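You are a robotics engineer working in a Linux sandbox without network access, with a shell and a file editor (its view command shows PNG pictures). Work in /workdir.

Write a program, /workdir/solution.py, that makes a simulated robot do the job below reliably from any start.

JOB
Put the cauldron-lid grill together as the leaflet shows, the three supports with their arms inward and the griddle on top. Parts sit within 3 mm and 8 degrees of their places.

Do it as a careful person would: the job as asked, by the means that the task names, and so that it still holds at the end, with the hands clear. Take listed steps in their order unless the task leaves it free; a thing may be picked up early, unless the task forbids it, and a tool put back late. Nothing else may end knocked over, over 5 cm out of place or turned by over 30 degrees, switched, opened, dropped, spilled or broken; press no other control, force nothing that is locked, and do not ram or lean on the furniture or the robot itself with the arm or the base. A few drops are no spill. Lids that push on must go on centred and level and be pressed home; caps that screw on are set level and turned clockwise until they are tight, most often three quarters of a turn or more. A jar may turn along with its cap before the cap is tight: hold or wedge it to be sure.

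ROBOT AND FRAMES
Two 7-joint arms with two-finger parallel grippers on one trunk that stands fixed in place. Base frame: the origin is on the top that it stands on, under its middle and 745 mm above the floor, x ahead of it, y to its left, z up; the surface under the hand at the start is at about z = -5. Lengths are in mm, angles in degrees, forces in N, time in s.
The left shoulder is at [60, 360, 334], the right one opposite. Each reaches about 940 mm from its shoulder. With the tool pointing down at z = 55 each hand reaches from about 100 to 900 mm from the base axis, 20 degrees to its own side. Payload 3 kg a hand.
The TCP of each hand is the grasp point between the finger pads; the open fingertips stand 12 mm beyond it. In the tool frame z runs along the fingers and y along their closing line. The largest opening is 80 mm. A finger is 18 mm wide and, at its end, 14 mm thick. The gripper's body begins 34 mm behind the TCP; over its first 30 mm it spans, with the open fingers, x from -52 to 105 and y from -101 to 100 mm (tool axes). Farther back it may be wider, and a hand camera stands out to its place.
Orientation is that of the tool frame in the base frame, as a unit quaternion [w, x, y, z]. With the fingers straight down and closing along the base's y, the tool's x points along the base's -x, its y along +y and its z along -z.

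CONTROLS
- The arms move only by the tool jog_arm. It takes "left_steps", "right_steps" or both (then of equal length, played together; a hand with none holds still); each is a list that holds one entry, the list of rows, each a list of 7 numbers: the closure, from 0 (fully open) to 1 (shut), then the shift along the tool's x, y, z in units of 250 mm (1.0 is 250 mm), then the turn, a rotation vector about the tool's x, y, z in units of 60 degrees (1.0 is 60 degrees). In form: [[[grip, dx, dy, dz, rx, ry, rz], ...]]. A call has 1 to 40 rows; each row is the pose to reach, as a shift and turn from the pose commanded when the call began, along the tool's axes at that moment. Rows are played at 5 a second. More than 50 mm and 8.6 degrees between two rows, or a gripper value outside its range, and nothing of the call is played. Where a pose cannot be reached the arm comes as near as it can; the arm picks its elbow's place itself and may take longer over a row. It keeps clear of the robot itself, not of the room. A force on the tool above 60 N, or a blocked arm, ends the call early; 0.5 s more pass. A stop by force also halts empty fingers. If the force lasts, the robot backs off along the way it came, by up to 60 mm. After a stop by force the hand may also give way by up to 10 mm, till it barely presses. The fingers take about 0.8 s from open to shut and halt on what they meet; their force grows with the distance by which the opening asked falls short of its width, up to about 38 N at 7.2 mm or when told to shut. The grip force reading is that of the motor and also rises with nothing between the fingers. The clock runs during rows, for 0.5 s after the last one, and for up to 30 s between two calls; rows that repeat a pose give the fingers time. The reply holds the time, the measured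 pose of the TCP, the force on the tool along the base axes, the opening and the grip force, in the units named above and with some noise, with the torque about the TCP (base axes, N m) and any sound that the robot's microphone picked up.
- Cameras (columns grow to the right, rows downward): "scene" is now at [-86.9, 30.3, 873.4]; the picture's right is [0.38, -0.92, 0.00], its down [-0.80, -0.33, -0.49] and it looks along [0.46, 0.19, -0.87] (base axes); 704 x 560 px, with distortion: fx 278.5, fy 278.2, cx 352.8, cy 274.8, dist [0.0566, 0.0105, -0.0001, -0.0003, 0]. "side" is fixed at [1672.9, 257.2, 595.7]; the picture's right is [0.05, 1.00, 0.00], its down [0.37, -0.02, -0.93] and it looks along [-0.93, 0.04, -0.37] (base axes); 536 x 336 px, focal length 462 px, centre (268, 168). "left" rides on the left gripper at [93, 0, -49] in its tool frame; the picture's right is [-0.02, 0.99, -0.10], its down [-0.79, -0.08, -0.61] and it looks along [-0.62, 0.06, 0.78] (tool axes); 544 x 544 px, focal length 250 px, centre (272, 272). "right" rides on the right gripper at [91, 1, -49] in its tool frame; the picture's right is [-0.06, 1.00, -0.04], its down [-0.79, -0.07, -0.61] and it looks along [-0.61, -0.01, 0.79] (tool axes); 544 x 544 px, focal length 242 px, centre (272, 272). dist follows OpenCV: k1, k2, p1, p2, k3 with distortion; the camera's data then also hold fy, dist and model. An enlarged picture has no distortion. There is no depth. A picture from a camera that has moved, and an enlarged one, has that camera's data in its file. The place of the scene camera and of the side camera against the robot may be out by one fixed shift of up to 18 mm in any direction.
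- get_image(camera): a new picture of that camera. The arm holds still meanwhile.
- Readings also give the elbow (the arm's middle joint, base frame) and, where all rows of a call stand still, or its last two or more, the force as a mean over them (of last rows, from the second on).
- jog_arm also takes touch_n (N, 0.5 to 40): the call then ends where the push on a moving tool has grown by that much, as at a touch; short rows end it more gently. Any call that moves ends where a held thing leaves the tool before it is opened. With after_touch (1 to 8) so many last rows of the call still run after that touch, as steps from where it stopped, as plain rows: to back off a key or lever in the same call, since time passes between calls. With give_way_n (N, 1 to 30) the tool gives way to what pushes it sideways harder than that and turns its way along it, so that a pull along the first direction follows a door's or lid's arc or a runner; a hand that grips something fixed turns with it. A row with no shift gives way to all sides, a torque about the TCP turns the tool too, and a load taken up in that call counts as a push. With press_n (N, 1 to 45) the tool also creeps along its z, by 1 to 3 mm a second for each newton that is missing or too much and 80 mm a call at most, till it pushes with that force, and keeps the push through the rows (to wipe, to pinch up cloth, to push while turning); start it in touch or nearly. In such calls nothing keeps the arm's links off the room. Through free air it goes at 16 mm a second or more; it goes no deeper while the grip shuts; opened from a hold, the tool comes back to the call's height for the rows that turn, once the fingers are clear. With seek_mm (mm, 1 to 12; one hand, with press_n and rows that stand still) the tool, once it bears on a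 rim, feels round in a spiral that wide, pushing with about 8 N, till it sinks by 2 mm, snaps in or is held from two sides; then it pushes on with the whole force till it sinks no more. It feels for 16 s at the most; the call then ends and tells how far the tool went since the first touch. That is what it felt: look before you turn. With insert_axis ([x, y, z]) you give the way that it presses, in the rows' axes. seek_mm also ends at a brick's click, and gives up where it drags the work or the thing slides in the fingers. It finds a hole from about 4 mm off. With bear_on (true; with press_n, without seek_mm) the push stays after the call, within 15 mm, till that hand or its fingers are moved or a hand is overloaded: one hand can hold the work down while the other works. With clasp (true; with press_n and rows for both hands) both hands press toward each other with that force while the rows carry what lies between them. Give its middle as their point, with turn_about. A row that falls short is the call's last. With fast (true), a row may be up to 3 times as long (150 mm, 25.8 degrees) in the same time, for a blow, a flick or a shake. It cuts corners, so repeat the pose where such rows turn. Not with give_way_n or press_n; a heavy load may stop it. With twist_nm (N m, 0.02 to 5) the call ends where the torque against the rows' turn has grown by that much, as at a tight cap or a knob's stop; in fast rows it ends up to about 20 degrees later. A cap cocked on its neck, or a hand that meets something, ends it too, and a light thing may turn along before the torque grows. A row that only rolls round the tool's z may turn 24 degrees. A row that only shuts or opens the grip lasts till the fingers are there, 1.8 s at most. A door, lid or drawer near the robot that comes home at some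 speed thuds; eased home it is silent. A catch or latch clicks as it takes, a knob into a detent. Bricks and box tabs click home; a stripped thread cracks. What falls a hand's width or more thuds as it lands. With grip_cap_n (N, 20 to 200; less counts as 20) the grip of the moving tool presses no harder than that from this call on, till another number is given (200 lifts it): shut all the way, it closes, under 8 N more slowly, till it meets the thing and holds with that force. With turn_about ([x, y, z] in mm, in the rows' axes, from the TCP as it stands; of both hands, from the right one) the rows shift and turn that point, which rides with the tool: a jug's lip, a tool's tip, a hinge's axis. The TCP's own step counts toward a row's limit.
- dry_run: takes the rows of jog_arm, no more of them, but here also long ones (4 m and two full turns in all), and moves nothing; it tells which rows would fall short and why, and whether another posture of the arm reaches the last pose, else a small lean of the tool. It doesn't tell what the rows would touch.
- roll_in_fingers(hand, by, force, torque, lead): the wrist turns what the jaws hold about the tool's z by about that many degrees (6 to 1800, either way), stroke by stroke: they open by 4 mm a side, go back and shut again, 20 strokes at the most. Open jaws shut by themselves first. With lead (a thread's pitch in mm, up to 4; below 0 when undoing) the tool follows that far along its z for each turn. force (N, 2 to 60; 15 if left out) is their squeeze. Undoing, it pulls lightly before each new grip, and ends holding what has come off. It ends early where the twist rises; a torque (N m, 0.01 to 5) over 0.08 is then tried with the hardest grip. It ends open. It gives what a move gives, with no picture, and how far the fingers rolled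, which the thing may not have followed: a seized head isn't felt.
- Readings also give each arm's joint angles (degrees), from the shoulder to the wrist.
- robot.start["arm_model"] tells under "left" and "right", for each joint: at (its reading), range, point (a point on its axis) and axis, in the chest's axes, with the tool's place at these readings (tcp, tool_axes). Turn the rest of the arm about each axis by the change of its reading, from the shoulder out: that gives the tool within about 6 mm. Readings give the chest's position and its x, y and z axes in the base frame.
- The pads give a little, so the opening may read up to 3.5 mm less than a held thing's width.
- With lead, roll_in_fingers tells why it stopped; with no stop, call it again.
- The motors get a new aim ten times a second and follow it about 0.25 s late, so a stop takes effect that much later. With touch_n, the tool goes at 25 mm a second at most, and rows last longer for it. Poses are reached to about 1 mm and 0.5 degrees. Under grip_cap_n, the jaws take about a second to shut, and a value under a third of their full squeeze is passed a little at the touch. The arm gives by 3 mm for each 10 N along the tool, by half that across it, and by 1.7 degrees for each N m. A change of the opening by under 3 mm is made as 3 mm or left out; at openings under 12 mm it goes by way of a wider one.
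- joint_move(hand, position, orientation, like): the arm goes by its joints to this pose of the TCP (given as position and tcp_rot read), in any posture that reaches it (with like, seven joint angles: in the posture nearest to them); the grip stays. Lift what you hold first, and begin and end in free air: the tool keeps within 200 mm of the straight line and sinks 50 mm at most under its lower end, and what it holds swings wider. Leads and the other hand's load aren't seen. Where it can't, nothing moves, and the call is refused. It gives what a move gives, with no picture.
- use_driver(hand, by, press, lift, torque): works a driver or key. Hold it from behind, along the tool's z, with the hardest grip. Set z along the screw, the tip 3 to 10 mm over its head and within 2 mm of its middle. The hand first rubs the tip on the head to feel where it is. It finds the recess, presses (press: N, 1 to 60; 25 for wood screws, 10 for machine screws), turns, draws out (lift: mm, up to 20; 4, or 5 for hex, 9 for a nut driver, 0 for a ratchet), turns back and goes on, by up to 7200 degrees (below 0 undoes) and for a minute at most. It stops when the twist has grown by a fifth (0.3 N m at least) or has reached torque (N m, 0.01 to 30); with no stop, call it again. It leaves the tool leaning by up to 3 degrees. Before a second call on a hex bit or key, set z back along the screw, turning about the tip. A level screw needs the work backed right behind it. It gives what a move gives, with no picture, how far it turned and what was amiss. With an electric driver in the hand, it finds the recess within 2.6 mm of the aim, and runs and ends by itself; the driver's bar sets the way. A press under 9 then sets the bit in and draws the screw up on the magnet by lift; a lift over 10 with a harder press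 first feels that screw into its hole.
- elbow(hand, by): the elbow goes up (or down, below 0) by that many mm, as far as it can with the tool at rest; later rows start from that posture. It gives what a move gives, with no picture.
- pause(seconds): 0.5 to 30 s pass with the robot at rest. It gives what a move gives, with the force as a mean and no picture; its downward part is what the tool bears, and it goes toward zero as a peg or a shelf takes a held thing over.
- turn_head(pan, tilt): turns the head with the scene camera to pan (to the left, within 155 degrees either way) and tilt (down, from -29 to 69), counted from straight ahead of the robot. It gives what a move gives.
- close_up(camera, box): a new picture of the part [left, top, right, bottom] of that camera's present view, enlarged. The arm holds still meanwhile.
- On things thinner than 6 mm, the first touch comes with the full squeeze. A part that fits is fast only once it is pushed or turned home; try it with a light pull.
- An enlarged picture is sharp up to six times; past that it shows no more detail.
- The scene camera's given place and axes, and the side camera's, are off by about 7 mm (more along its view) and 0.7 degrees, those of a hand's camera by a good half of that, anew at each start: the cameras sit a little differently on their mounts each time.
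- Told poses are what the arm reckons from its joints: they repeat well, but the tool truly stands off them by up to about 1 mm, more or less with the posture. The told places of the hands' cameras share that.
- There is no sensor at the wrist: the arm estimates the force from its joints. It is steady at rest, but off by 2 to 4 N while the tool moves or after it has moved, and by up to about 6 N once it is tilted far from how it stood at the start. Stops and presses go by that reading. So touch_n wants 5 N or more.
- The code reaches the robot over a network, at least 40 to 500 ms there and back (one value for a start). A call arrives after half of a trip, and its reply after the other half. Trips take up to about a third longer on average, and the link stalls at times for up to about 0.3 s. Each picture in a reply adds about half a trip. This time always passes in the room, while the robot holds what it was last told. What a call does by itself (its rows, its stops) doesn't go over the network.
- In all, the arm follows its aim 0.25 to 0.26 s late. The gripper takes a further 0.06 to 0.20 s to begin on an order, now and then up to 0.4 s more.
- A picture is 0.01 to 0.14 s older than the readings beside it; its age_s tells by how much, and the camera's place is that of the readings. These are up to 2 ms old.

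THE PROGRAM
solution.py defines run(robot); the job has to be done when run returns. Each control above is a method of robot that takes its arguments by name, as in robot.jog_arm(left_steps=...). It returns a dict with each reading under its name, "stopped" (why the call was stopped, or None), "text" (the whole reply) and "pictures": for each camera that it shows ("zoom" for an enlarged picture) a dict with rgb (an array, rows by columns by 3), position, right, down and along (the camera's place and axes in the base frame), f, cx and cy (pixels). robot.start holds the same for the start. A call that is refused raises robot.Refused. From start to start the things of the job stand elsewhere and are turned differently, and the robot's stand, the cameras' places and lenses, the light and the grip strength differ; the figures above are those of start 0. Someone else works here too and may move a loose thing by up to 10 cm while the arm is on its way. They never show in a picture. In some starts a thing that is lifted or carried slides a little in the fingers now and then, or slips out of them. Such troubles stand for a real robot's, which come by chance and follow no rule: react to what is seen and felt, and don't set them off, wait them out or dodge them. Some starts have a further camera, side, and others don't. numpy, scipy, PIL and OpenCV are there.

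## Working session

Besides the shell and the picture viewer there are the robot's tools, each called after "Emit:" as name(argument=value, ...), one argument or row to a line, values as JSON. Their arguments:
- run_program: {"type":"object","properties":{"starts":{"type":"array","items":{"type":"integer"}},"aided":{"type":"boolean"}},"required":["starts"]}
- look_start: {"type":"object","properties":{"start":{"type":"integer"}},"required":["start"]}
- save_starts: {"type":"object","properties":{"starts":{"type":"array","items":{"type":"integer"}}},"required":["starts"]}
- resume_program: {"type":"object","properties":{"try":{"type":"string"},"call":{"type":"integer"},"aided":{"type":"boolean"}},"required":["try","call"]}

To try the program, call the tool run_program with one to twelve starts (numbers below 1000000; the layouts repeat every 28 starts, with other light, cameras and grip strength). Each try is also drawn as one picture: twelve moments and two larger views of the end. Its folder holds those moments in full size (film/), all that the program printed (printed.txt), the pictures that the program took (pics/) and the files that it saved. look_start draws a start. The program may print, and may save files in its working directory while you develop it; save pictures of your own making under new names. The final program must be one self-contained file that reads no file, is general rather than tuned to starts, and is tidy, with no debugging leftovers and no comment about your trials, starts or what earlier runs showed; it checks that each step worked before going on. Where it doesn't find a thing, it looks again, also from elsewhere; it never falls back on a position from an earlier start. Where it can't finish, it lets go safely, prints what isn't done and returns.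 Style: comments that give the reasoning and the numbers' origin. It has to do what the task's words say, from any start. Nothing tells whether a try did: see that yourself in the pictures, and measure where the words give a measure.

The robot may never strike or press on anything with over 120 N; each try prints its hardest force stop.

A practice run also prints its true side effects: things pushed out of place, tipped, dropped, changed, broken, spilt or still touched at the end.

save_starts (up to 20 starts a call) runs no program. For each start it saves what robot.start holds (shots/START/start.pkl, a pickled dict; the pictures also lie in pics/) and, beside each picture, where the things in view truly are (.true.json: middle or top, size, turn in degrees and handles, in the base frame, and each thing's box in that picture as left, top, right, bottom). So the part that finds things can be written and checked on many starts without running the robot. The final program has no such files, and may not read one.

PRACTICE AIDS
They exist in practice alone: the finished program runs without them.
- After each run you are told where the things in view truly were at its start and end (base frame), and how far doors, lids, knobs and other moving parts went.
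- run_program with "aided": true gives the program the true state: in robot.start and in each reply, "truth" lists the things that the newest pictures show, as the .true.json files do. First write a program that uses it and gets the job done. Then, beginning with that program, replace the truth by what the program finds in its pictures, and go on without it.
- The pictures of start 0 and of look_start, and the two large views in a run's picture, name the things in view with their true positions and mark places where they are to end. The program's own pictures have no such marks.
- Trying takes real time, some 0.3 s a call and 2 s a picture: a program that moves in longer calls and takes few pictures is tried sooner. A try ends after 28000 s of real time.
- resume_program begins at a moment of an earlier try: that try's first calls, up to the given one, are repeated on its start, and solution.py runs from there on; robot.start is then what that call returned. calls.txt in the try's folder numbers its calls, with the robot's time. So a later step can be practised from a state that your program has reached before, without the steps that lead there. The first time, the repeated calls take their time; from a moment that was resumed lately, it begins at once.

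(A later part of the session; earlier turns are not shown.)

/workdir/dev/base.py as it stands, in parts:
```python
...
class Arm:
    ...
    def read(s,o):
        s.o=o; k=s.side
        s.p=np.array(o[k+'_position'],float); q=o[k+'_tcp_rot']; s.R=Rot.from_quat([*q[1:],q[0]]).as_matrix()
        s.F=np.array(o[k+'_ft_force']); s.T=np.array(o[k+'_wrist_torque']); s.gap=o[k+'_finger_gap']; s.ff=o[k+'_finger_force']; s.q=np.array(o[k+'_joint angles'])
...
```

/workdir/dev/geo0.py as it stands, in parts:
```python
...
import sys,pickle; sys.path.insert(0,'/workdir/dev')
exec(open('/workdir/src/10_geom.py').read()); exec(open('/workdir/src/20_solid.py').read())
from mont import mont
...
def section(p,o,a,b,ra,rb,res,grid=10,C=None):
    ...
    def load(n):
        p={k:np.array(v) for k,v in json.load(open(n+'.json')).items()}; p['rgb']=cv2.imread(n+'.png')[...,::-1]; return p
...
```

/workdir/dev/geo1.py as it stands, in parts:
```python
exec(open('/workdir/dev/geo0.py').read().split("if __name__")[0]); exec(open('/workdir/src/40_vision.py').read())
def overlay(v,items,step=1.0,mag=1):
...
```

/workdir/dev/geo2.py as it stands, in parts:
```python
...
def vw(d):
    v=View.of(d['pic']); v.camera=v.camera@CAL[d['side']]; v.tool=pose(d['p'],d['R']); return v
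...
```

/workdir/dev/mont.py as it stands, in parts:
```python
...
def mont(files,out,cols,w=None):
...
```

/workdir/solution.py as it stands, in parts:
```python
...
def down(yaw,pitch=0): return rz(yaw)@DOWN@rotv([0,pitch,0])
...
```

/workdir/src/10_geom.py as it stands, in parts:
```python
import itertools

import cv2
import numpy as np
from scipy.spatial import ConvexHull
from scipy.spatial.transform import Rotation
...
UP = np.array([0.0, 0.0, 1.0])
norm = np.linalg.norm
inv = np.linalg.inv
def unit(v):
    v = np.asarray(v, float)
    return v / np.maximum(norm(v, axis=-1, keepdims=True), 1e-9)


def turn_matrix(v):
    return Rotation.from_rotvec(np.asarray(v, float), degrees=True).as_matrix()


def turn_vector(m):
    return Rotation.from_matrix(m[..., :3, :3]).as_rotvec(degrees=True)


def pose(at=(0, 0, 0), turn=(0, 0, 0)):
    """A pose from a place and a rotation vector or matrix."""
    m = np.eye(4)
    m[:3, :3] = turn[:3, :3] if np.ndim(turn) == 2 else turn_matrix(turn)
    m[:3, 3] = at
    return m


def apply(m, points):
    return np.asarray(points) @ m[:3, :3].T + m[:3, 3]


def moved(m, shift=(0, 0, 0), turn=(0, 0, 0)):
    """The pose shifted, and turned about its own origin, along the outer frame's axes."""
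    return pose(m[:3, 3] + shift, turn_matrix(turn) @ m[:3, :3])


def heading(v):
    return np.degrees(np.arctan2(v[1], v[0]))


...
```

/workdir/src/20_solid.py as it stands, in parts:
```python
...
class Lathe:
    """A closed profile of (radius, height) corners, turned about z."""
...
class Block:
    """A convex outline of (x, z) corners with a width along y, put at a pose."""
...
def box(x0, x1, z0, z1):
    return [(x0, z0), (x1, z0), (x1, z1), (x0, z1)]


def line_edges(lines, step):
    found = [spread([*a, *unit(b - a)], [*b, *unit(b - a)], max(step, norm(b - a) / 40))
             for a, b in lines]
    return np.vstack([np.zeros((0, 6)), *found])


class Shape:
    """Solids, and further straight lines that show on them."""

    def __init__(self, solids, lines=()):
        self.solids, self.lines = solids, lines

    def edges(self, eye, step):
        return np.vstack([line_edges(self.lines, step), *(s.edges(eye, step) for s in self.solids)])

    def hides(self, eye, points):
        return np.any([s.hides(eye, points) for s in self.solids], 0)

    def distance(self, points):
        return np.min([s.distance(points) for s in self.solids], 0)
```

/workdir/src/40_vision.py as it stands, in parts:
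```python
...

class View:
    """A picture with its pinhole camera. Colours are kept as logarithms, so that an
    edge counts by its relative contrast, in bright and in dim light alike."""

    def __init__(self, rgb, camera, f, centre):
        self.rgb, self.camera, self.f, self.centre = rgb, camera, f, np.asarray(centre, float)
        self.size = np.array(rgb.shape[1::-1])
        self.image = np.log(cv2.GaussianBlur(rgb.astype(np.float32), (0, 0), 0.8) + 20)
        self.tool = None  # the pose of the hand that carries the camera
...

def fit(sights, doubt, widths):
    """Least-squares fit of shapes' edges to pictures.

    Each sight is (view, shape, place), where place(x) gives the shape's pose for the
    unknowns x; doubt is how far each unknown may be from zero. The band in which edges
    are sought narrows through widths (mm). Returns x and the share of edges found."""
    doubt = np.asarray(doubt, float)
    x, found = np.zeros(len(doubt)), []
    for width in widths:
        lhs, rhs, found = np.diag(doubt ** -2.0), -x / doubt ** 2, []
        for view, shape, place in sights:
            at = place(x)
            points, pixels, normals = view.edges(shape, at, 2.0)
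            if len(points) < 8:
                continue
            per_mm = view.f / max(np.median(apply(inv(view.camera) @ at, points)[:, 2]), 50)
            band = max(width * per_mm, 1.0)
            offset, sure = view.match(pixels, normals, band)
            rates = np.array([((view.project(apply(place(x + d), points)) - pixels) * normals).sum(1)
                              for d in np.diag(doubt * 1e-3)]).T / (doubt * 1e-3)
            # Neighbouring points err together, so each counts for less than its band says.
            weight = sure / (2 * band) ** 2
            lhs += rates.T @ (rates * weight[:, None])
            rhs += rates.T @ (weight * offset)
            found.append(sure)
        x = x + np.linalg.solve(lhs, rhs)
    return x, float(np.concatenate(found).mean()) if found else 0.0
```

Emit:
run_program(
  starts=[0],
)

```text
start 0: the program ran to its end; ended at 50 s after 43 calls; force stops 0; side effects: none; picture: runs/009_start0/film.png
truly, at the start (base frame, mm): grill body middle [425.0, 184.0, 40.0], turned 26.0 degrees; drip pan middle [240.0, 50.0, 17.0], turned -163.0 degrees; burner head middle [590.0, 319.0, 31.0], turned -103.0 degrees; flame ring middle [688.0, 266.0, 12.0], turned 143.0 degrees; burner cap middle [777.0, 342.0, 11.0], turned 14.0 degrees; lid support middle [87.0, 114.0, 55.0], turned 128.0 degrees; lid support middle [132.0, 150.0, 55.0], turned 128.0 degrees; lid support middle [176.0, 185.0, 55.0], turned 128.0 degrees; cauldron lid griddle middle [593.0, 474.0, 32.0], turned 85.0 degrees; grill leaflet middle [395.0, 565.0, 121.0], turned 34.0 degrees; burner parts board middle [619.0, 360.0, 0.0], turned 34.0 degrees
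truly, at the end (base frame, mm): grill body middle [425.0, 184.0, 40.0], turned 26.0 degrees; drip pan middle [240.0, 50.0, 17.0], turned -163.0 degrees; burner head middle [590.0, 319.0, 31.0], turned -103.0 degrees; flame ring middle [688.0, 266.0, 12.0], turned 143.0 degrees; burner cap middle [777.0, 342.0, 11.0], turned 14.0 degrees; lid support middle [87.0, 114.0, 55.0], turned 128.0 degrees; lid support middle [132.0, 150.0, 55.0], turned 128.0 degrees; lid support middle [176.0, 185.0, 55.0], turned 128.0 degrees; cauldron lid griddle middle [593.0, 474.0, 32.0], turned 85.0 degrees; grill leaflet middle [395.0, 565.0, 121.0], turned 34.0 degrees
```

```bash
cd /workdir; sed -n '/REL/,$p' runs/009_start0/printed.txt | grep . | sed -E 's/ T \[.*//; s/left t //' | head -33; cat > dev/g5.py <<'E'
exec(open('/workdir/dev/geo3.py').read().split("\nif __name__==")[0])
D=pickle.load(open('/workdir/runs/009_start0/data.pkl','rb')); ims=[]
for d,ax in ((D[0],0),(D[1],1)):
    v=vw(d); ims.append(section(d['pic'],d['hp'],d['hR'][:,ax],-d['hR'][:,2],(-130,170),(-20,300),0.6,20,v.camera))
d=D[2]; ims.append(section(d['pic'],np.zeros(3),np.array([1.,0,0]),UP,(-300,200),(-20,513.5),1,50,vw(d).camera))
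mont(ims,'/workdir/dev/m.png',3)
E
python3 dev/g5.py
```

```text
REL
20.0 p [450.2 190.5 168.9] err [ 0.2  0.5 -1.1] [-0.04  0.16  0.1 ] F [ 0.1 -0.7  0.4]
20.8 p [449.9 189.7 160.3] err [-0.1 -0.3  0.3] [ 0.03 -0.41  0.1 ] F [-0.8  0.2  0.3]
21.5 p [449.8 189.6 155.6] err [-0.2 -0.4 -0.4] [-0.04  0.16  0.1 ] F [-0.9  0.1  0.8]
22.3 p [449.8 190.6 154.1] err [-0.2  0.6  0.1] [-0.04  0.16  0.1 ] F [-0.3  0.2  1. ]
23.1 p [450.5 189.8 152. ] err [ 0.5 -0.2  0. ] [ 0.06  0.1  -0.41] F [-0.2  0.1  0.8]
23.9 p [450.5 189.9 152. ] err [ 0.5 -0.1  0. ] [ 0.03 -0.41  0.1 ] F [-0.1  0.5  1. ]
24.6 p [449.7 189.8 152.2] err [-0.3 -0.2  0.2] [-0.1   0.06  0.1 ] F [0.3 0.8 1.2]
25.4 p [449.7 189.9 152.1] err [-0.3 -0.1  0.1] [0.06 0.1  0.1 ] F [0.1 0.6 1.2]
26.2 p [449.7 189.9 152.2] err [-0.3 -0.1  0.2] [0.06 0.1  0.1 ] F [0.3 0.5 1.2]
27.0 p [450.8 190.2 149.4] err [ 0.8  0.2 -0.6] [ 0.06  0.1  -0.41] F [-0.3 -0.3  1. ]
27.8 p [450.  190.1 148.3] err [0.  0.1 0.3] [ 0.03 -0.41  0.1 ] F [0.5 0.  1.3]
28.6 p [449.6 190.6 139.7] err [-0.4  0.6 -0.3] [0.06 0.1  0.1 ] F [ 1.7 -0.1  1.1]
STEP
29.3 p [449.6 190.2 139.9] err [-0.4  0.  -0.1] [-0.1   0.06  0.1 ] F [1.7 0.  1.1]
30.1 p [449.6 190.3 139.9] err [-0.4 -0.1 -0.1] [-0.1   0.06  0.1 ] F [1.4 0.1 0.9]
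30.9 p [449.6 190.2 139.9] err [-0.4 -0.4 -0.1] [-0.1   0.06  0.1 ] F [ 1.5 -0.1  0.9]
31.7 p [449.2 191.1 140. ] err [-0.8  0.3  0. ] [0.06 0.1  0.1 ] F [ 1.9 -0.1  0.2]
32.5 p [449.2 191.1 140.1] err [-0.8  0.1  0.1] [-0.1   0.06  0.1 ] F [ 2.  -0.1  0.3]
33.3 p [449.2 191.1 140.1] err [-0.8 -0.1  0.1] [0.06 0.1  0.1 ] F [ 2.  -0.2  0.3]
34.1 p [449.2 191.1 140.1] err [-0.8 -0.3  0.1] [0.06 0.1  0.1 ] F [ 1.8 -0.2  0.5]
34.9 p [449.2 191.1 140.1] err [-0.8 -0.5  0.1] [0.06 0.1  0.1 ] F [ 1.9 -0.1  0.6]
35.6 p [450.3 191.7 139.8] err [ 0.1  0.1 -0.2] [0.06 0.1  0.1 ] F [ 1.5 -0.3  0.1]
36.4 p [450.2 191.7 139.7] err [-0.2  0.1 -0.3] [0.06 0.1  0.1 ] F [ 1.4  0.  -0.1]
37.2 p [450.2 191.7 139.8] err [-0.4  0.1 -0.2] [-0.1   0.06  0.1 ] F [ 1.2  0.1 -0.1]
38.0 p [450.2 191.7 139.8] err [-0.6  0.1 -0.2] [-0.1   0.06  0.1 ] F [ 1.5 -0.1 -0.1]
38.8 p [450.2 191.7 139.7] err [-0.8  0.1 -0.3] [-0.1   0.06  0.1 ] F [ 1.2 -0.2 -0.1]
39.5 p [451.  192.1 139.8] err [-0.2  0.5 -0.2] [0.06 0.1  0.1 ] F [ 1.4 -0.6  0.1]
40.3 p [451.  192.1 139.8] err [-0.4  0.5 -0.2] [-0.1   0.06  0.1 ] F [ 1.5 -0.5  0. ]
41.1 p [451.  192.1 139.8] err [-0.6  0.5 -0.2] [0.06 0.1  0.1 ] F [ 1.5 -0.4  0. ]
42.9 p [451.  192.  139.8] err [-0.6  0.4 -0.2] [-0.1   0.06  0.1 ] F [ 1.1 -0.4 -0.2]
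44.7 p [451.  192.1 139.8] err [-0.6  0.5 -0.2] [-0.1   0.06  0.1 ] F [ 1.1 -0.5  0. ]
46.5 p [451.  192.1 139.8] err [-0.6  0.5 -0.2] [-0.1   0.06  0.1 ] F [ 1.4 -0.3  0. ]
```

View /workdir/dev/m.png

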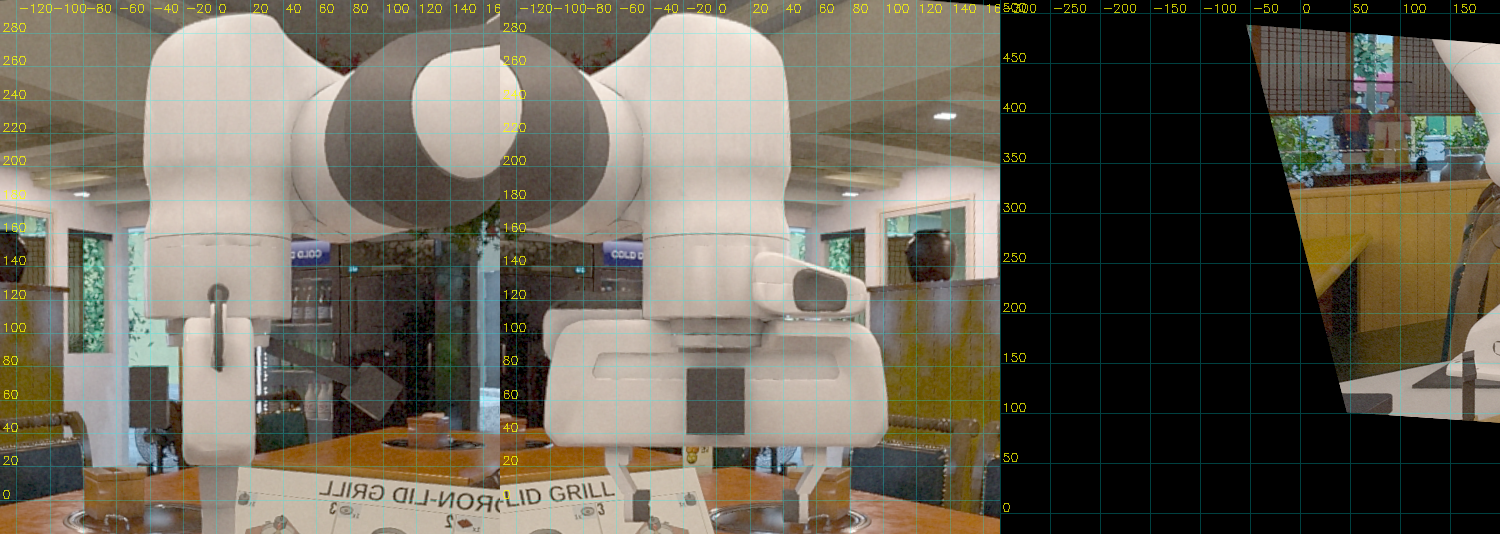

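```bash
cd /workdir
cat > src/20_solid.py.new <<'E'
E
rm src/20_solid.py.new
python3 - <<'E'
s=open('src/20_solid.py').read()
i=s.index('class Shape:')
s=s[:i]+'''class Shape:
    """Solids, and further straight lines that show on them, all at one scale."""

    def __init__(self, solids, lines=(), scale=1.0):
        self.solids, self.lines, self.scale = solids, lines, scale

    def scaled(self, scale):
        return Shape(self.solids, self.lines, scale)

    def edges(self, eye, step):
        found = np.vstack([line_edges(self.lines, step),
                           *(s.edges(eye / self.scale, step) for s in self.solids)])
        found[:, :3] *= self.scale
        return found

    @functools.cached_property
    def points(self):
        """Points along all edges, for telling extent and collisions."""
        return self.edges(np.array([1e4, 0, 0]), 6.0)[:, :3]

    def hides(self, eye, points):
        return np.any([s.hides(eye / self.scale, points / self.scale) for s in self.solids], 0)

    def distance(self, points):
        return self.scale * np.min([s.distance(points / self.scale) for s in self.solids], 0)


def gap_between(shape, at, other, other_at):
    """About the least distance between two shapes; below 0 where they overlap."""
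    return min(shape.distance(apply(inv(at) @ other_at, other.points)).min(),
               other.distance(apply(inv(other_at) @ at, shape.points)).min())


'''
open('src/20_solid.py','w').write(s)
s=open('src/10_geom.py').read()
s=s.replace("import itertools\n","import functools\nimport itertools\nfrom dataclasses import dataclass\n").replace("from scipy.spatial import ConvexHull","from scipy.optimize import least_squares\nfrom scipy.spatial import ConvexHull")
s=s.replace('''def apply(m, points):''','''def spin(angle):
    return pose(turn=[0, 0, angle])


def apply(m, points):''')
open('src/10_geom.py','w').write(s)
E
cat > src/30_shapes.py <<'E'
# ------------------------------------------------------------------ the grill and the hand
# The figures are measured from close pictures of a grill whose deck is 206 mm wide.
# Grills differ in size by one common factor, which the program measures first.
# Each part's origin is the middle of its foot; the body's is the middle of its deck.

def square(half, z, at=np.eye(4)):
    corners = apply(at, [(x, y, z) for x, y in box(-half, half, -half, half)])
    return list(zip(corners, np.roll(corners, 1, 0)))


DECK_HEIGHT = 52.0  # over the table
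BOARD_HEIGHT = 10.2  # the boards that the parts are laid out on
SOCKETS = [spin(90 + 120 * i) @ pose([91.0, 0, 0]) for i in range(3)]  # x points outward
DECK = Shape([Block(box(-103, 103, -46, 0), 206, shows=False)], square(103.0, -0.9))
BODY = Shape(
    DECK.solids + [Block(box(-9.7, 9.7, 0, 16.3), 19.4, at) for at in SOCKETS]
    + [Lathe([(0, 0), (14.4, 0), (14.4, 14.3), (12.4, 16.6), (8.15, 16.6), (8.15, 36.8),
              (7.05, 38.3), (0, 38.3)], range(1, 7))],
    DECK.lines + [line for at in SOCKETS for line in square(5.7, 16.3, at)])


# Loose colour tests on log(R, G, B). They only spare the search hopeless places.

def red(c):
    return c[..., 0] - c[..., 1] > 0.25


def brass(c):
    return c[..., 1] - c[..., 2] > 0.6


def grey(c):
    return (c[..., 1] - c[..., 2] < 0.45) & (c[..., 0] - c[..., 1] < 0.5)


def black(c):
    return grey(c) & (c.mean(-1) < np.log(105))


def around(radius, z):
    return [(radius, 0, z), (0, radius, z), (-radius, 0, z), (0, -radius, z)]


@dataclass(eq=False)
class Kind:
    name: str
    shape: Shape
    tint: object  # its colour test
    probes: list  # points inside it, where that colour has to show
    seat: float = 0  # the height of its foot over the deck, once it is in place
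    lead: float = 0  # how far it goes down from meeting its pin or socket to its seat
    width: float = 0  # between the fingers
    hold: float = 0  # the height at which the pads' middles take it
    ledge: float = 0  # the height that the fingertips have to stay above


GRILL = Kind("grill body", BODY, red, [(x, y, -5) for x, y in box(-85, 85, -85, 85)])
PAN = Kind(  # too wide for the jaws, so it is taken by the collar round its hole
    "drip pan",
    Shape([Lathe([(15.05, 0), (74.15, 0), (74.15, 22.5), (70.9, 22.5), (70.9, 4), (18.4, 4),
                  (18.4, 12.3), (15.05, 12.3)], (0, 1, 2, 3, 6, 7))]),
    grey, around(45, 3), seat=0, lead=38.3, width=36.8, hold=8, ledge=4)
HEAD = Kind(
    "burner head",
    Shape([Lathe([(0, 0), (27.65, 0), (27.65, 31.2), (6.15, 31.2), (6.15, 50.9), (0, 52)], range(1, 5))]),
    grey, around(14, 30), seat=16.6, lead=21.7, width=55.6, hold=22)
RING = Kind(
    "flame ring",
    Shape([Lathe([(6.7, 0), (27.8, 0), (27.8, 13.4), (6.7, 13.4)], range(4))]),
    brass, around(17, 12), seat=47.9, lead=20.7, width=55.6, hold=7)
CAP = Kind(
    "burner cap",
    Shape([Lathe([(0, 0), (29.3, 0), (29.3, 11.3), (0, 13.5)], (1, 2))]),
    black, around(17, 6), seat=61.3, lead=7.3, width=59, hold=6)
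SUPPORT = Kind(  # post, arm (along -x), lip and peg
    "lid support",
    Shape([Block(box(-7.25, 7.8, 20.2, 89.1), 12.05),
           Block([(-7.25, 89.1), (-37.2, 89.1), (-37.2, 82.5), (-7.25, 69.2)], 12.05),
           Block([(7.8, 89.1), (7.6, 99.8), (2.7, 93.5), (2.7, 89.1)], 12.05),
           Block(box(-5.05, 5.05, 0, 20.2), 10.1)]),
    black, [(0, 0, 30), (0, 0, 55), (0, 0, 80), (-22, 0, 84)], seat=0, lead=16.3, width=12.3, hold=71)
GRIDDLE = Kind(  # taken by its knob; it goes down between the supports' lips
    "griddle",
    Shape([Lathe([(0, 0), (91.6, 0), (91.6, 5.8), (72.1, 13.2), (51.4, 19.8), (31, 23.6), (10.9, 26),
                  (10.9, 37.6), (14.2, 37.6), (14.2, 53), (0, 53.8)], (1, 2, 3, 4, 9))]),
    black, around(60, 8), seat=89.3, lead=11, width=29, hold=45)

# The leaflet's steps 2 to 7 (step 1 is the body itself).
LEAFLET = [PAN, HEAD, RING, CAP, SUPPORT, SUPPORT, SUPPORT, GRIDDLE]

# The hand in its tool frame, from the robot's data and from side views of it.
FINGERTIP = [(-10.5, -6.5), (10.5, -6.5), (10, 9), (6.5, 12), (-6.5, 12), (-10, 9)]
PAD_MIDDLE = 3.0  # beyond the TCP
PALM = Block([(-16, -34), (16, -34), (21, -42), (21, -110), (-21, -110), (-21, -42)], 203)
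HAND_REST = Shape([PALM,
                   Block(box(-53, -21, -82, -42), 38),  # the box at its back
                   Block([(21, -100), (21, -80), (92, -42), (106, -42), (118, -72), (95, -90)], 50),
                   Lathe([(0, -290), (46, -290), (46, -148), (90, -148), (90, -108), (0, -108)], (1, 3, 4))])
MAST = Shape([Block(box(-190, -15, 0, 900), 90)])  # the scene camera's, in the base frame


@functools.lru_cache(maxsize=64)
def fingers(opening):
    shank = [(5, -6.5), (14.5, -6.5), (25, -22), (25, -34), (9, -34)]
    solids = []
    for side in (0, 180):
        solids += [Block(FINGERTIP, 13.5, spin(side) @ pose([0, opening / 2 + 6.75, 0])),
                   Block(shank, 22, spin(side + 90) @ pose([opening / 2, 0, 0]))]
    return Shape(solids)


E
python3 - <<'E'
s=open('/workdir/src/40_vision.py').read()
i=s.index('class View:'); j=s.index('def fit(')
s=s[:i]+'''def log_colour(rgb):
    """Logarithms make contrast count alike in bright and dim light; 20 keeps black's grain down."""
    return np.log(rgb + 20)


def sample(image, pixels):
    return cv2.remap(image, pixels.astype(np.float32), None, cv2.INTER_LINEAR,
                     borderMode=cv2.BORDER_REPLICATE)


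class View:
    """A picture with its pinhole camera."""

    def __init__(self, rgb, camera, f, centre):
        self.rgb, self.camera, self.f, self.centre = rgb, camera, f, np.asarray(centre, float)
        self.size = np.array(rgb.shape[1::-1])
        self.image = cv2.GaussianBlur(rgb.astype(np.float32), (0, 0), 1.0)
        self.screens = []  # (shape, pose) of whatever may stand in the way
        self.fields = {}

    @classmethod
    def of(cls, picture):
        axes = np.array([picture["right"], picture["down"], picture["along"]]).T
        camera = pose(picture["position"], Rotation.from_matrix(axes).as_matrix())
        # The told centre counts from the picture's corner, arrays from a pixel's middle.
        return cls(picture["rgb"], camera, picture["f"], [picture["cx"] - 0.5, picture["cy"] - 0.5])

    def pixels(self, seen):
        return seen[..., :2] / np.maximum(seen[..., 2:], 1.0) * self.f + self.centre

    def project(self, points):
        return self.pixels(apply(inv(self.camera), points))

    def per_mm(self, points):
        return self.f / max(np.median(apply(inv(self.camera), points)[..., 2]), 50)

    def contains(self, pixels):
        return ((pixels > 3) & (pixels < self.size - 4)).all(-1)

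    def shows(self, points):
        """Which points of the base frame lie in the picture with no screen before them."""
        free = self.contains(self.project(points))
        for shape, at in self.screens:
            back = inv(at)
            free[free] = ~shape.hides(apply(back, self.camera[:3, 3]), apply(back, points[free]))
        return free

    def edges(self, shape, at, step):
        """The shape's visible edge points, their pixels, and the edges' normals there."""
        seen = inv(self.camera) @ at
        eye = inv(seen)[:3, 3]
        edges = shape.edges(eye, step)
        edges = edges[~shape.hides(eye, edges[:, :3])]
        edges = edges[self.shows(apply(at, edges[:, :3]))]
        pixels = self.pixels(apply(seen, edges[:, :3]))
        along = unit(self.pixels(apply(seen, edges[:, :3] + 0.1 * edges[:, 3:])) - pixels)
        return edges[:, :3], pixels, along[:, ::-1] * [1, -1]

    def match(self, pixels, normals, band):
        """How far along its normal each point's edge lies, and how sure that is (0 to 1).

        Every step of colour within the band (px) votes, by its contrast and its nearness."""
        stride = max(1.0, band / 8)
        reach = np.ceil(2.5 * band / stride) + 6
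        s = np.arange(-reach, reach + 1) * stride
        line = pixels[:, None] + s[:, None] * normals[:, None]
        along = (normals[:, ::-1] * [1, -1])[:, None]
        strips = [sample(self.image, line + d * along) for d in (-6, -4, -2, 0, 2, 4, 6)]
        colour = np.mean(strips, 0)
        slope = norm(colour[:, 3:-1] - colour[:, 1:-3], axis=2)
        before, peak, after = slope[:, :-2], slope[:, 1:-1], slope[:, 2:]
        top = (peak > before) & (peak >= after)
        at = s[3:-3] + stride * top * (after - before) / np.maximum(2 * (2 * peak - before - after), 1e-6)
        across = norm(log_colour(colour[:, 5:-1]) - log_colour(colour[:, 1:-5]), axis=2)
        oblique = norm(log_colour(strips[-1]) - log_colour(strips[0]), axis=2)[:, 3:-3]
        grain = min(np.quantile(across, 0.2), 0.03)
        contrast = top * np.maximum(across - 0.4 * np.maximum(oblique - 3 * grain, 0) - grain, 0)
        vote = contrast ** 2 / (contrast ** 2 + (0.04 + 2 * grain) ** 2) * np.exp(-0.5 * (at / band) ** 2)
        share = (vote * contrast ** 0.25) ** 3 + 1e-12
        return (share * at).sum(1) / share.sum(1), vote.max(1)

    def field(self, blur):
        """Each pixel's edge direction as a doubled angle, of length near 1 on a clear edge."""
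        blur = round(max(blur, 1.0) * 2) / 2
        if blur not in self.fields:
            image = log_colour(cv2.GaussianBlur(self.image, (0, 0), blur))
            # A blurred step's slope, times 2.5 blurs, is the step's height.
            gy, gx = (g * 2.5 * np.hypot(blur, 1.5) for g in np.gradient(image, axis=(0, 1)))
            field = np.dstack([(gx * gx - gy * gy).sum(2), 2 * (gx * gy).sum(2)])
            field /= (gx * gx + gy * gy).sum(2, keepdims=True) + 0.1 ** 2
            field[[0, -1]] = field[:, [0, -1]] = 0
            self.fields[blur] = field.astype(np.float32)
        return self.fields[blur]


def search(view, shape, probes, tint, poses, reach, step):
    """Slides each pose over the table, up to reach either way, till the shape's edges lie
    on edges of the picture. Returns (score, pose) of the best places, the best first."""
    ticks = np.arange(-round(reach / step), round(reach / step) + 1) * step
    grid = np.stack(np.meshgrid(ticks, ticks, 0.0), -1).reshape(-1, 3)
    shifts = (grid @ view.camera[:3, :3])[:, None]
    back, hits = inv(view.camera), []
    for at in poses:
        pixels = view.pixels(apply(back @ at, probes) + shifts)
        passed = tint(log_colour(sample(view.image, pixels))) & view.contains(pixels)
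        alive = np.flatnonzero(passed.mean(1) > 0.7)
        if not len(alive):
            continue
        points, _, normals = view.edges(shape, moved(at, grid[alive].mean(0)), 4.0)
        if len(points) < 20:
            continue
        seen = apply(back @ at, points)
        field = view.field(0.5 * step * view.per_mm(apply(at, points)))
        doubled = np.c_[normals[:, 0] ** 2 - normals[:, 1] ** 2, 2 * normals.prod(1)]
        for count in (20, 60, len(points)):  # a few points weed most places out
            some = np.linspace(0, len(points) - 1, min(count, len(points))).astype(int)
            score = (sample(field, view.pixels(seen[some] + shifts[alive])) * doubled[some]).sum(2).mean(1)
            best = np.argsort(-score)[:max(len(alive) // 8, 30)]
            alive, score = alive[best], score[best]
        for _ in range(3):
            if len(alive):
                hits.append((float(score[0]), moved(at, grid[alive[0]])))
                apart = norm(grid[alive] - grid[alive[0]], axis=1) > 20
                alive, score = alive[apart], score[apart]
    return sorted(hits, key=lambda hit: -hit[0])


'''+s[j:]
s=s.replace('''            per_mm = view.f / max(np.median(apply(inv(view.camera) @ at, points)[:, 2]), 50)
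            band = max(width * per_mm, 1.0)
''','''            band = max(width * view.per_mm(apply(at, points)), 1.0)
''')
open('/workdir/src/40_vision.py','w').write(s)
E
cat > src/50_arm.py <<'E'
# ------------------------------------------------------------------ the arms

class Setback(Exception):
    """A step did not work out; the job looks again and tries anew."""


FINGERS_DOWN = pose(turn=[0, 180, 0])  # the hand's camera is then on the side of -x
ROW_TIME = 0.2
HIGH = 350  # a TCP this high clears the leaflet (270 mm) even where a joint move sags by 50


def downward(yaw, pitch=0, at=(0, 0, 0)):
    """A tool pose with the fingers down; pitch leans it so that its camera's side rises."""
    return pose(at) @ spin(yaw) @ FINGERS_DOWN @ pose(turn=[0, pitch, 0])


class Arm:
    def __init__(self, robot, side):
        self.robot, self.side = robot, side
        start, model = robot.start, robot.start["arm_model"][side]
        chest = pose(start["chest position"], np.transpose(start["chest axes"]))
        self.zero, self.limits = np.array(model["at"]), np.array(model["range"], float)
        self.pivots = apply(chest, model["point"])
        self.axes = unit(model["axis"]) @ chest[:3, :3].T
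        self.zero_tool = chest @ pose(model["tcp"], turn_vector(np.transpose(model["tool_axes"])))
        self.shoulder = self.pivots[0]
        self.outward = np.sign(self.shoulder[1])
        self.read(start)
        self.opening = self.gap
        self.wide = View.of(start["pictures"][side])
        self.mount = inv(self.tool) @ self.wide.camera  # as told
        self.mount_error = np.eye(4)  # as found by calibration
        self.parked = False

    def read(self, reply):
        w, x, y, z = reply[f"{self.side}_tcp_rot"]
        self.tool = pose(reply[f"{self.side}_position"], Rotation.from_quat([x, y, z, w]).as_matrix())
        self.joints = np.array(reply[f"{self.side}_joint angles"], float)
        self.gap = reply[f"{self.side}_finger_gap"]
        self.force = np.array(reply[f"{self.side}_ft_force"], float)
        self.stopped = reply["stopped"]

    # Kinematics, for many poses at once.

    def forward(self, joints):
        """The tool's poses, and the joints' places and axes."""
        m = np.tile(np.eye(4), (len(joints), 1, 1))
        pivots, axes = [], []
        for pivot, axis, angle in zip(self.pivots, self.axes, (joints - self.zero).T):
            pivots.append(m[:, :3, :3] @ pivot + m[:, :3, 3])
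            axes.append(m[:, :3, :3] @ axis)
            m[:, :3, :3] = m[:, :3, :3] @ turn_matrix(np.outer(angle, axis))
            m[:, :3, 3] = pivots[-1] - m[:, :3, :3] @ pivot
        return m @ self.zero_tool, np.stack(pivots, 1), np.stack(axes, 1)

    def solve(self, tools):
        """Joint angles with the elbow up, and how far they are from a limit (below 0: no reach)."""
        tools = np.array(tools)
        low, high = self.limits.T.copy()
        low[3] = 28  # the elbow is straight at 27 degrees
        joints = np.tile([0.0, 10, 0, 120, 0, 50, 0], (len(tools), 1))
        joints[:, 0] = heading((tools[:, :3, 3] - self.shoulder).T) * self.axes[0, 2]
        rest = inv(self.forward(joints)[0]) @ tools
        roll = np.arctan2(rest[:, 1, 0] - rest[:, 0, 1], rest[:, 0, 0] + rest[:, 1, 1])
        joints[:, 6] = np.degrees(roll) * (self.axes[6] @ self.zero_tool[:3, 2])
        for steps_left in range(30, 0, -1):
            now, pivots, axes = self.forward(joints)
            # 300 mm of shift weigh as much as a radian of turn.
            error = np.c_[(tools - now)[:, :3, 3] / 300, np.radians(turn_vector(tools @ inv(now)))]
            rates = np.concatenate([np.cross(axes, now[:, None, :3, 3] - pivots) / 300, axes], 2)
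            undo = rates @ inv(rates.transpose(0, 2, 1) @ rates + 1e-3 * np.eye(6))
            wish = np.zeros_like(joints)
            wish[:, 2] = -0.3 * np.radians(joints[:, 2]) * (steps_left > 5)
            left = error - np.einsum("nj,njk->nk", wish, rates)
            change = np.degrees(wish + np.einsum("njk,nk->nj", undo, left))
            joints += change * np.minimum(1, 25 / (abs(change).max(1, keepdims=True) + 1e-9))
            joints[:, :6] = np.clip(joints[:, :6], low[:6], high[:6])
        middle = self.limits[6].mean()
        joints[:, 6] = (joints[:, 6] - middle + 180) % 360 - 180 + middle
        margin = np.minimum(joints - low, high - joints).min(1)
        return joints, np.where(norm(error, axis=1) * 300 < 0.5, margin, -1)

    # Moves. Rows count from the measured pose, so each move also mends the last one's error.

    def play(self, tools, **options):
        """Plays tool poses as rows; says whether they ran to their end."""
        self.parked = False
        for first in range(0, len(tools), 40):
            rows, last = [], np.zeros(3)
            for tool in tools[first:first + 40]:
                step = inv(self.tool) @ tool
                turn = turn_vector(step)
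                if norm(turn - last) > 180:  # past half a turn the vector flips over
                    turn -= 360 * unit(turn)
                rows.append([1 - self.opening / 80, *(step[:3, 3] / 250), *(turn / 60)])
                last = turn
            self.read(self.robot.jog_arm(**{f"{self.side}_steps": [np.array(rows).tolist()]}, **options))
            if self.stopped:
                return False
        return True

    def line(self, goal, speed, **options):
        """Goes straight toward the goal at an even speed (mm/s); says whether nothing stopped it."""
        shift, turn = goal[:3, 3] - self.tool[:3, 3], turn_vector(goal @ inv(self.tool))
        count = int(max(norm(shift) / (speed * ROW_TIME), norm(turn) / 6)) + 1
        return self.play([moved(self.tool, shift * t, turn * t)
                          for t in np.arange(1, count + 1) / count], **options)

    def move(self, goal, speed=120, **options):
        """A straight move that has to arrive."""
        self.line(goal, speed, **options)
        self.expect(goal)

    def glide(self, goal):
        """A long straight move with a soft start and end, on which the wrist turns the way
        round that its limits allow."""
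        joints, margin = self.solve([goal])
        if margin[0] < 0:
            raise Setback(f"the {self.side} hand can't reach there")
        start, shift = self.tool[:3, 3], goal[:3, 3] - self.tool[:3, 3]
        for count in itertools.count(int(norm(shift) / 28) + 2):
            ease = 0.5 - 0.5 * np.cos(np.linspace(0, np.pi, count + 1))[:, None]
            way = self.forward(self.joints + ease * (joints[0] - self.joints))[0]
            if norm(turn_vector(way[1:] @ inv(way[:-1])), axis=1).max() < 7:
                break
        way[:, :3, 3] = start + ease * shift
        way[-1] = goal
        # A call turns less than half a turn, beyond which a rotation vector is ill-behaved.
        turned = np.cumsum(norm(turn_vector(way[1:] @ inv(way[:-1])), axis=1))
        leg = turned // (turned[-1] / (turned[-1] // 150 + 1) + 1e-6)
        for i in np.unique(leg):
            if not self.play(way[1:][leg == i]):
                break
        self.expect(goal)

    def expect(self, goal):
        miss = inv(goal) @ self.tool
        if self.stopped or norm(miss[:3, 3]) > 4 or norm(turn_vector(miss)) > 3:
            raise Setback(f"the {self.side} hand did not arrive ({self.stopped or 'it fell short'})")

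    def rise(self, height=HIGH):
        """Goes up to the height; a stretched arm draws in on the way."""
        if self.tool[2, 3] < height - 5:
            inward = unit((self.shoulder - self.tool[:3, 3]) * [1, 1, 0])
            goals = [moved(self.tool, UP * (height - self.tool[2, 3]) + inward * d) for d in (0, 40, -40, 100)]
            self.line(goals[np.argmax(self.solve(goals)[1] > 3)], 200)

    def travel(self, goal):
        """Takes the empty hand to the goal over the top of everything. The joint move also
        brings the elbow back up, as it drifts during rows."""
        self.rise()
        over = moved(goal, UP * max(HIGH - goal[2, 3], 0))
        joints, margin = self.solve([over])
        x, y, z, w = Rotation.from_matrix(over[:3, :3]).as_quat().tolist()
        try:
            self.parked = False
            self.read(self.robot.joint_move(hand=self.side, position=over[:3, 3].tolist(),
                                            orientation=[w, x, y, z], like=joints[0].tolist()))
        except self.robot.Refused:
            self.glide(over)
        if goal[2, 3] < HIGH:
            self.move(goal, 200)

    def park(self):
        """Out to its own side: clear of the other arm, the scene camera's view and the booths."""
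        if not self.parked:
            yaw = 45 * self.outward
            self.rise(450)
            self.travel(downward(yaw, at=self.shoulder * [1, 1, 0] + apply(spin(yaw), [520, 0, 550])))
            self.parked = True

    def grip(self, opening):
        self.opening = float(np.clip(opening, 0, 80))
        self.play([self.tool])

    def eye(self, tool):
        """The camera's pose at a pose of the tool."""
        return tool @ self.mount @ self.mount_error

    def look(self, points, margin):
        """An enlarged picture of the points, with a margin (mm) round them."""
        seen = apply(inv(self.eye(self.tool)), points)
        pixels = self.wide.pixels(seen)
        pad = margin * self.wide.f / np.maximum(seen[:, 2:], 30)
        low = np.clip((pixels - pad).min(0), 0, self.wide.size)
        high = np.clip((pixels + pad).max(0), 0, self.wide.size)
        half = np.clip((high - low).max(), self.wide.size.min() / 6, self.wide.size.min() - 2) / 2
        middle = np.clip((low + high) / 2, half, self.wide.size - half)
        reply = self.robot.close_up(camera=self.side, box=[int(v) for v in (*middle - half, *middle + half)])
        view = View.of(reply["pictures"]["zoom"])
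        # The camera's pose is told with more digits than the tool's.
        self.tool = view.camera @ inv(self.mount)
        view.camera = self.eye(self.tool)
        view.screens = [(Shape([PALM, *fingers(round(self.gap)).solids]), self.tool)]
        return view


def overview(robot):
    """One sharp picture of all that the arms can reach, pieced together from six enlargements."""
    robot.turn_head(pan=0, tilt=60)
    wide = View.of(robot.get_image(camera="scene")["pictures"]["scene"])
    f, centre, size = 1200.0, np.array([920.0, 520.0]), (1840, 1080)
    total, weights = np.zeros((size[1], size[0], 3), np.float32), np.full(size[::-1], 1e-6, np.float32)
    for middle in itertools.product((-0.48, 0, 0.48), (-0.2, 0.23)):  # as tangents of the view angle
        corners = np.clip((middle + np.outer([-1, 1], [0.3, 0.24])) * wide.f + wide.centre, 0, wide.size)
        reply = robot.close_up(camera="scene", box=[int(v) for v in corners.ravel()])
        tile = View.of(reply["pictures"]["zoom"])
        warp = np.c_[np.eye(2) * f / tile.f, centre - tile.centre * f / tile.f]
        fade = np.outer(*(np.minimum(np.arange(n), np.arange(n)[::-1]) for n in tile.size[::-1]))
        weight = cv2.warpAffine(fade.astype(np.float32), warp, size)
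        total += cv2.warpAffine(tile.rgb, warp, size) * weight[..., None]
        weights += weight
    return View((total / weights[..., None]).astype(np.uint8), wide.camera, f, centre)


E
cat src/[1-5]*.py - > solution.py <<'E'
def run(robot):
    import pickle
    A=[Arm(robot,s) for s in ('left','right')]
    for a in A: a.park(); print(a.joints,a.stopped)
    v=overview(robot)
    pickle.dump(dict(view=(v.rgb,v.camera,v.f,v.centre),truth=robot.start['truth']),open('data.pkl','wb'))
    print('\n'*3000)
E
```

```text
(no output)
```

Emit:
run_program(
  starts=[0,22],
  aided=true,
)

```text
start 0: the program ran to its end; ended at 10 s after 12 calls; force stops 0; side effects: none; picture: runs/010_start0/film.png
truly, at the start (base frame, mm): grill body middle [425.0, 184.0, 40.0], turned 26.0 degrees; drip pan middle [240.0, 50.0, 17.0], turned -163.0 degrees; burner head middle [590.0, 319.0, 31.0], turned -103.0 degrees; flame ring middle [688.0, 266.0, 12.0], turned 143.0 degrees; burner cap middle [777.0, 342.0, 11.0], turned 14.0 degrees; lid support middle [87.0, 114.0, 55.0], turned 128.0 degrees; lid support middle [132.0, 150.0, 55.0], turned 128.0 degrees; lid support middle [176.0, 185.0, 55.0], turned 128.0 degrees; cauldron lid griddle middle [593.0, 474.0, 32.0], turned 85.0 degrees; grill leaflet middle [395.0, 565.0, 121.0], turned 34.0 degrees; burner parts board middle [619.0, 360.0, 0.0], turned 34.0 degrees
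truly, at the end (base frame, mm): grill body middle [425.0, 184.0, 40.0], turned 26.0 degrees; drip pan middle [240.0, 50.0, 17.0], turned -163.0 degrees; burner head middle [590.0, 319.0, 31.0], turned -103.0 degrees; flame ring middle [688.0, 266.0, 12.0], turned 143.0 degrees; burner cap middle [777.0, 342.0, 11.0], turned 14.0 degrees; lid support middle [87.0, 114.0, 55.0], turned 128.0 degrees; lid support middle [132.0, 150.0, 55.0], turned 128.0 degrees; lid support middle [176.0, 185.0, 55.0], turned 128.0 degrees; cauldron lid griddle middle [593.0, 474.0, 32.0], turned 85.0 degrees

start 22: the program crashed; ended at 0 s after 1 calls; force stops 0; side effects: none; picture: runs/010_start22/film.png
truly, at the start (base frame, mm): grill body middle [510.0, 120.0, 37.0], turned -174.0 degrees; drip pan middle [798.0, 253.0, 13.0], turned 157.0 degrees; burner head middle [289.0, 161.0, 27.0], turned 54.0 degrees; flame ring middle [214.0, 158.0, 8.0], turned 99.0 degrees; burner cap middle [145.0, 94.0, 8.0], turned -141.0 degrees; lid support middle [871.0, 90.0, 53.0], turned -80.0 degrees; lid support middle [813.0, 79.0, 53.0], turned -80.0 degrees; lid support middle [756.0, 68.0, 53.0], turned -80.0 degrees; cauldron lid griddle middle [257.0, -10.0, 28.0], turned 176.0 degrees; grill leaflet middle [419.0, -205.0, 113.0], turned -164.0 degrees
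truly, at the end (base frame, mm): grill body middle [510.0, 120.0, 37.0], turned -174.0 degrees; drip pan middle [798.0, 253.0, 13.0], turned 157.0 degrees; burner head middle [289.0, 161.0, 27.0], turned 54.0 degrees; flame ring middle [214.0, 158.0, 8.0], turned 99.0 degrees; burner cap middle [145.0, 94.0, 8.0], turned -141.0 degrees; lid support middle [871.0, 90.0, 53.0], turned -80.0 degrees; lid support middle [813.0, 79.0, 53.0], turned -80.0 degrees; lid support middle [756.0, 68.0, 53.0], turned -80.0 degrees; cauldron lid griddle middle [257.0, -10.0, 28.0], turned 176.0 degrees; grill leaflet middle [419.0, -205.0, 113.0], turned -164.0 degrees
Traceback (most recent call last):
  File "solution.py", line 672, in run
    for a in A: a.park(); print(a.joints,a.stopped)
                ~~~~~~^^
  File "solution.py", line 621, in park
    self.rise(450)
    ~~~~~~~~~^^^^^
  File "solution.py", line 599, in rise
    self.line(goals[np.argmax(self.solve(goals)[1] > 3)], 200)
    ~~~~~~~~~^^^^^^^^^^^^^^^^^^^^^^^^^^^^^^^^^^^^^^^^^^^^^^^^^
  File "solution.py", line 559, in line
    return self.play([moved(self.tool, shift * t, turn * t)
           ~~~~~~~~~^^^^^^^^^^^^^^^^^^^^^^^^^^^^^^^^^^^^^^^
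  File "solution.py", line 550, in play
    self.read(self.robot.jog_arm(**{f"{self.side}_steps": [np.array(rows).tolist()]}, **options))
              ~~~~~~~~~~~~~~~~~~^^^^^^^^^^^^^^^^^^^^^^^^^^^^^^^^^^^^^^^^^^^^^^^^^^^^^^^^^^^^^^^^
Refused: -0.0012499999999999734 is not a number from 0 to 1
```

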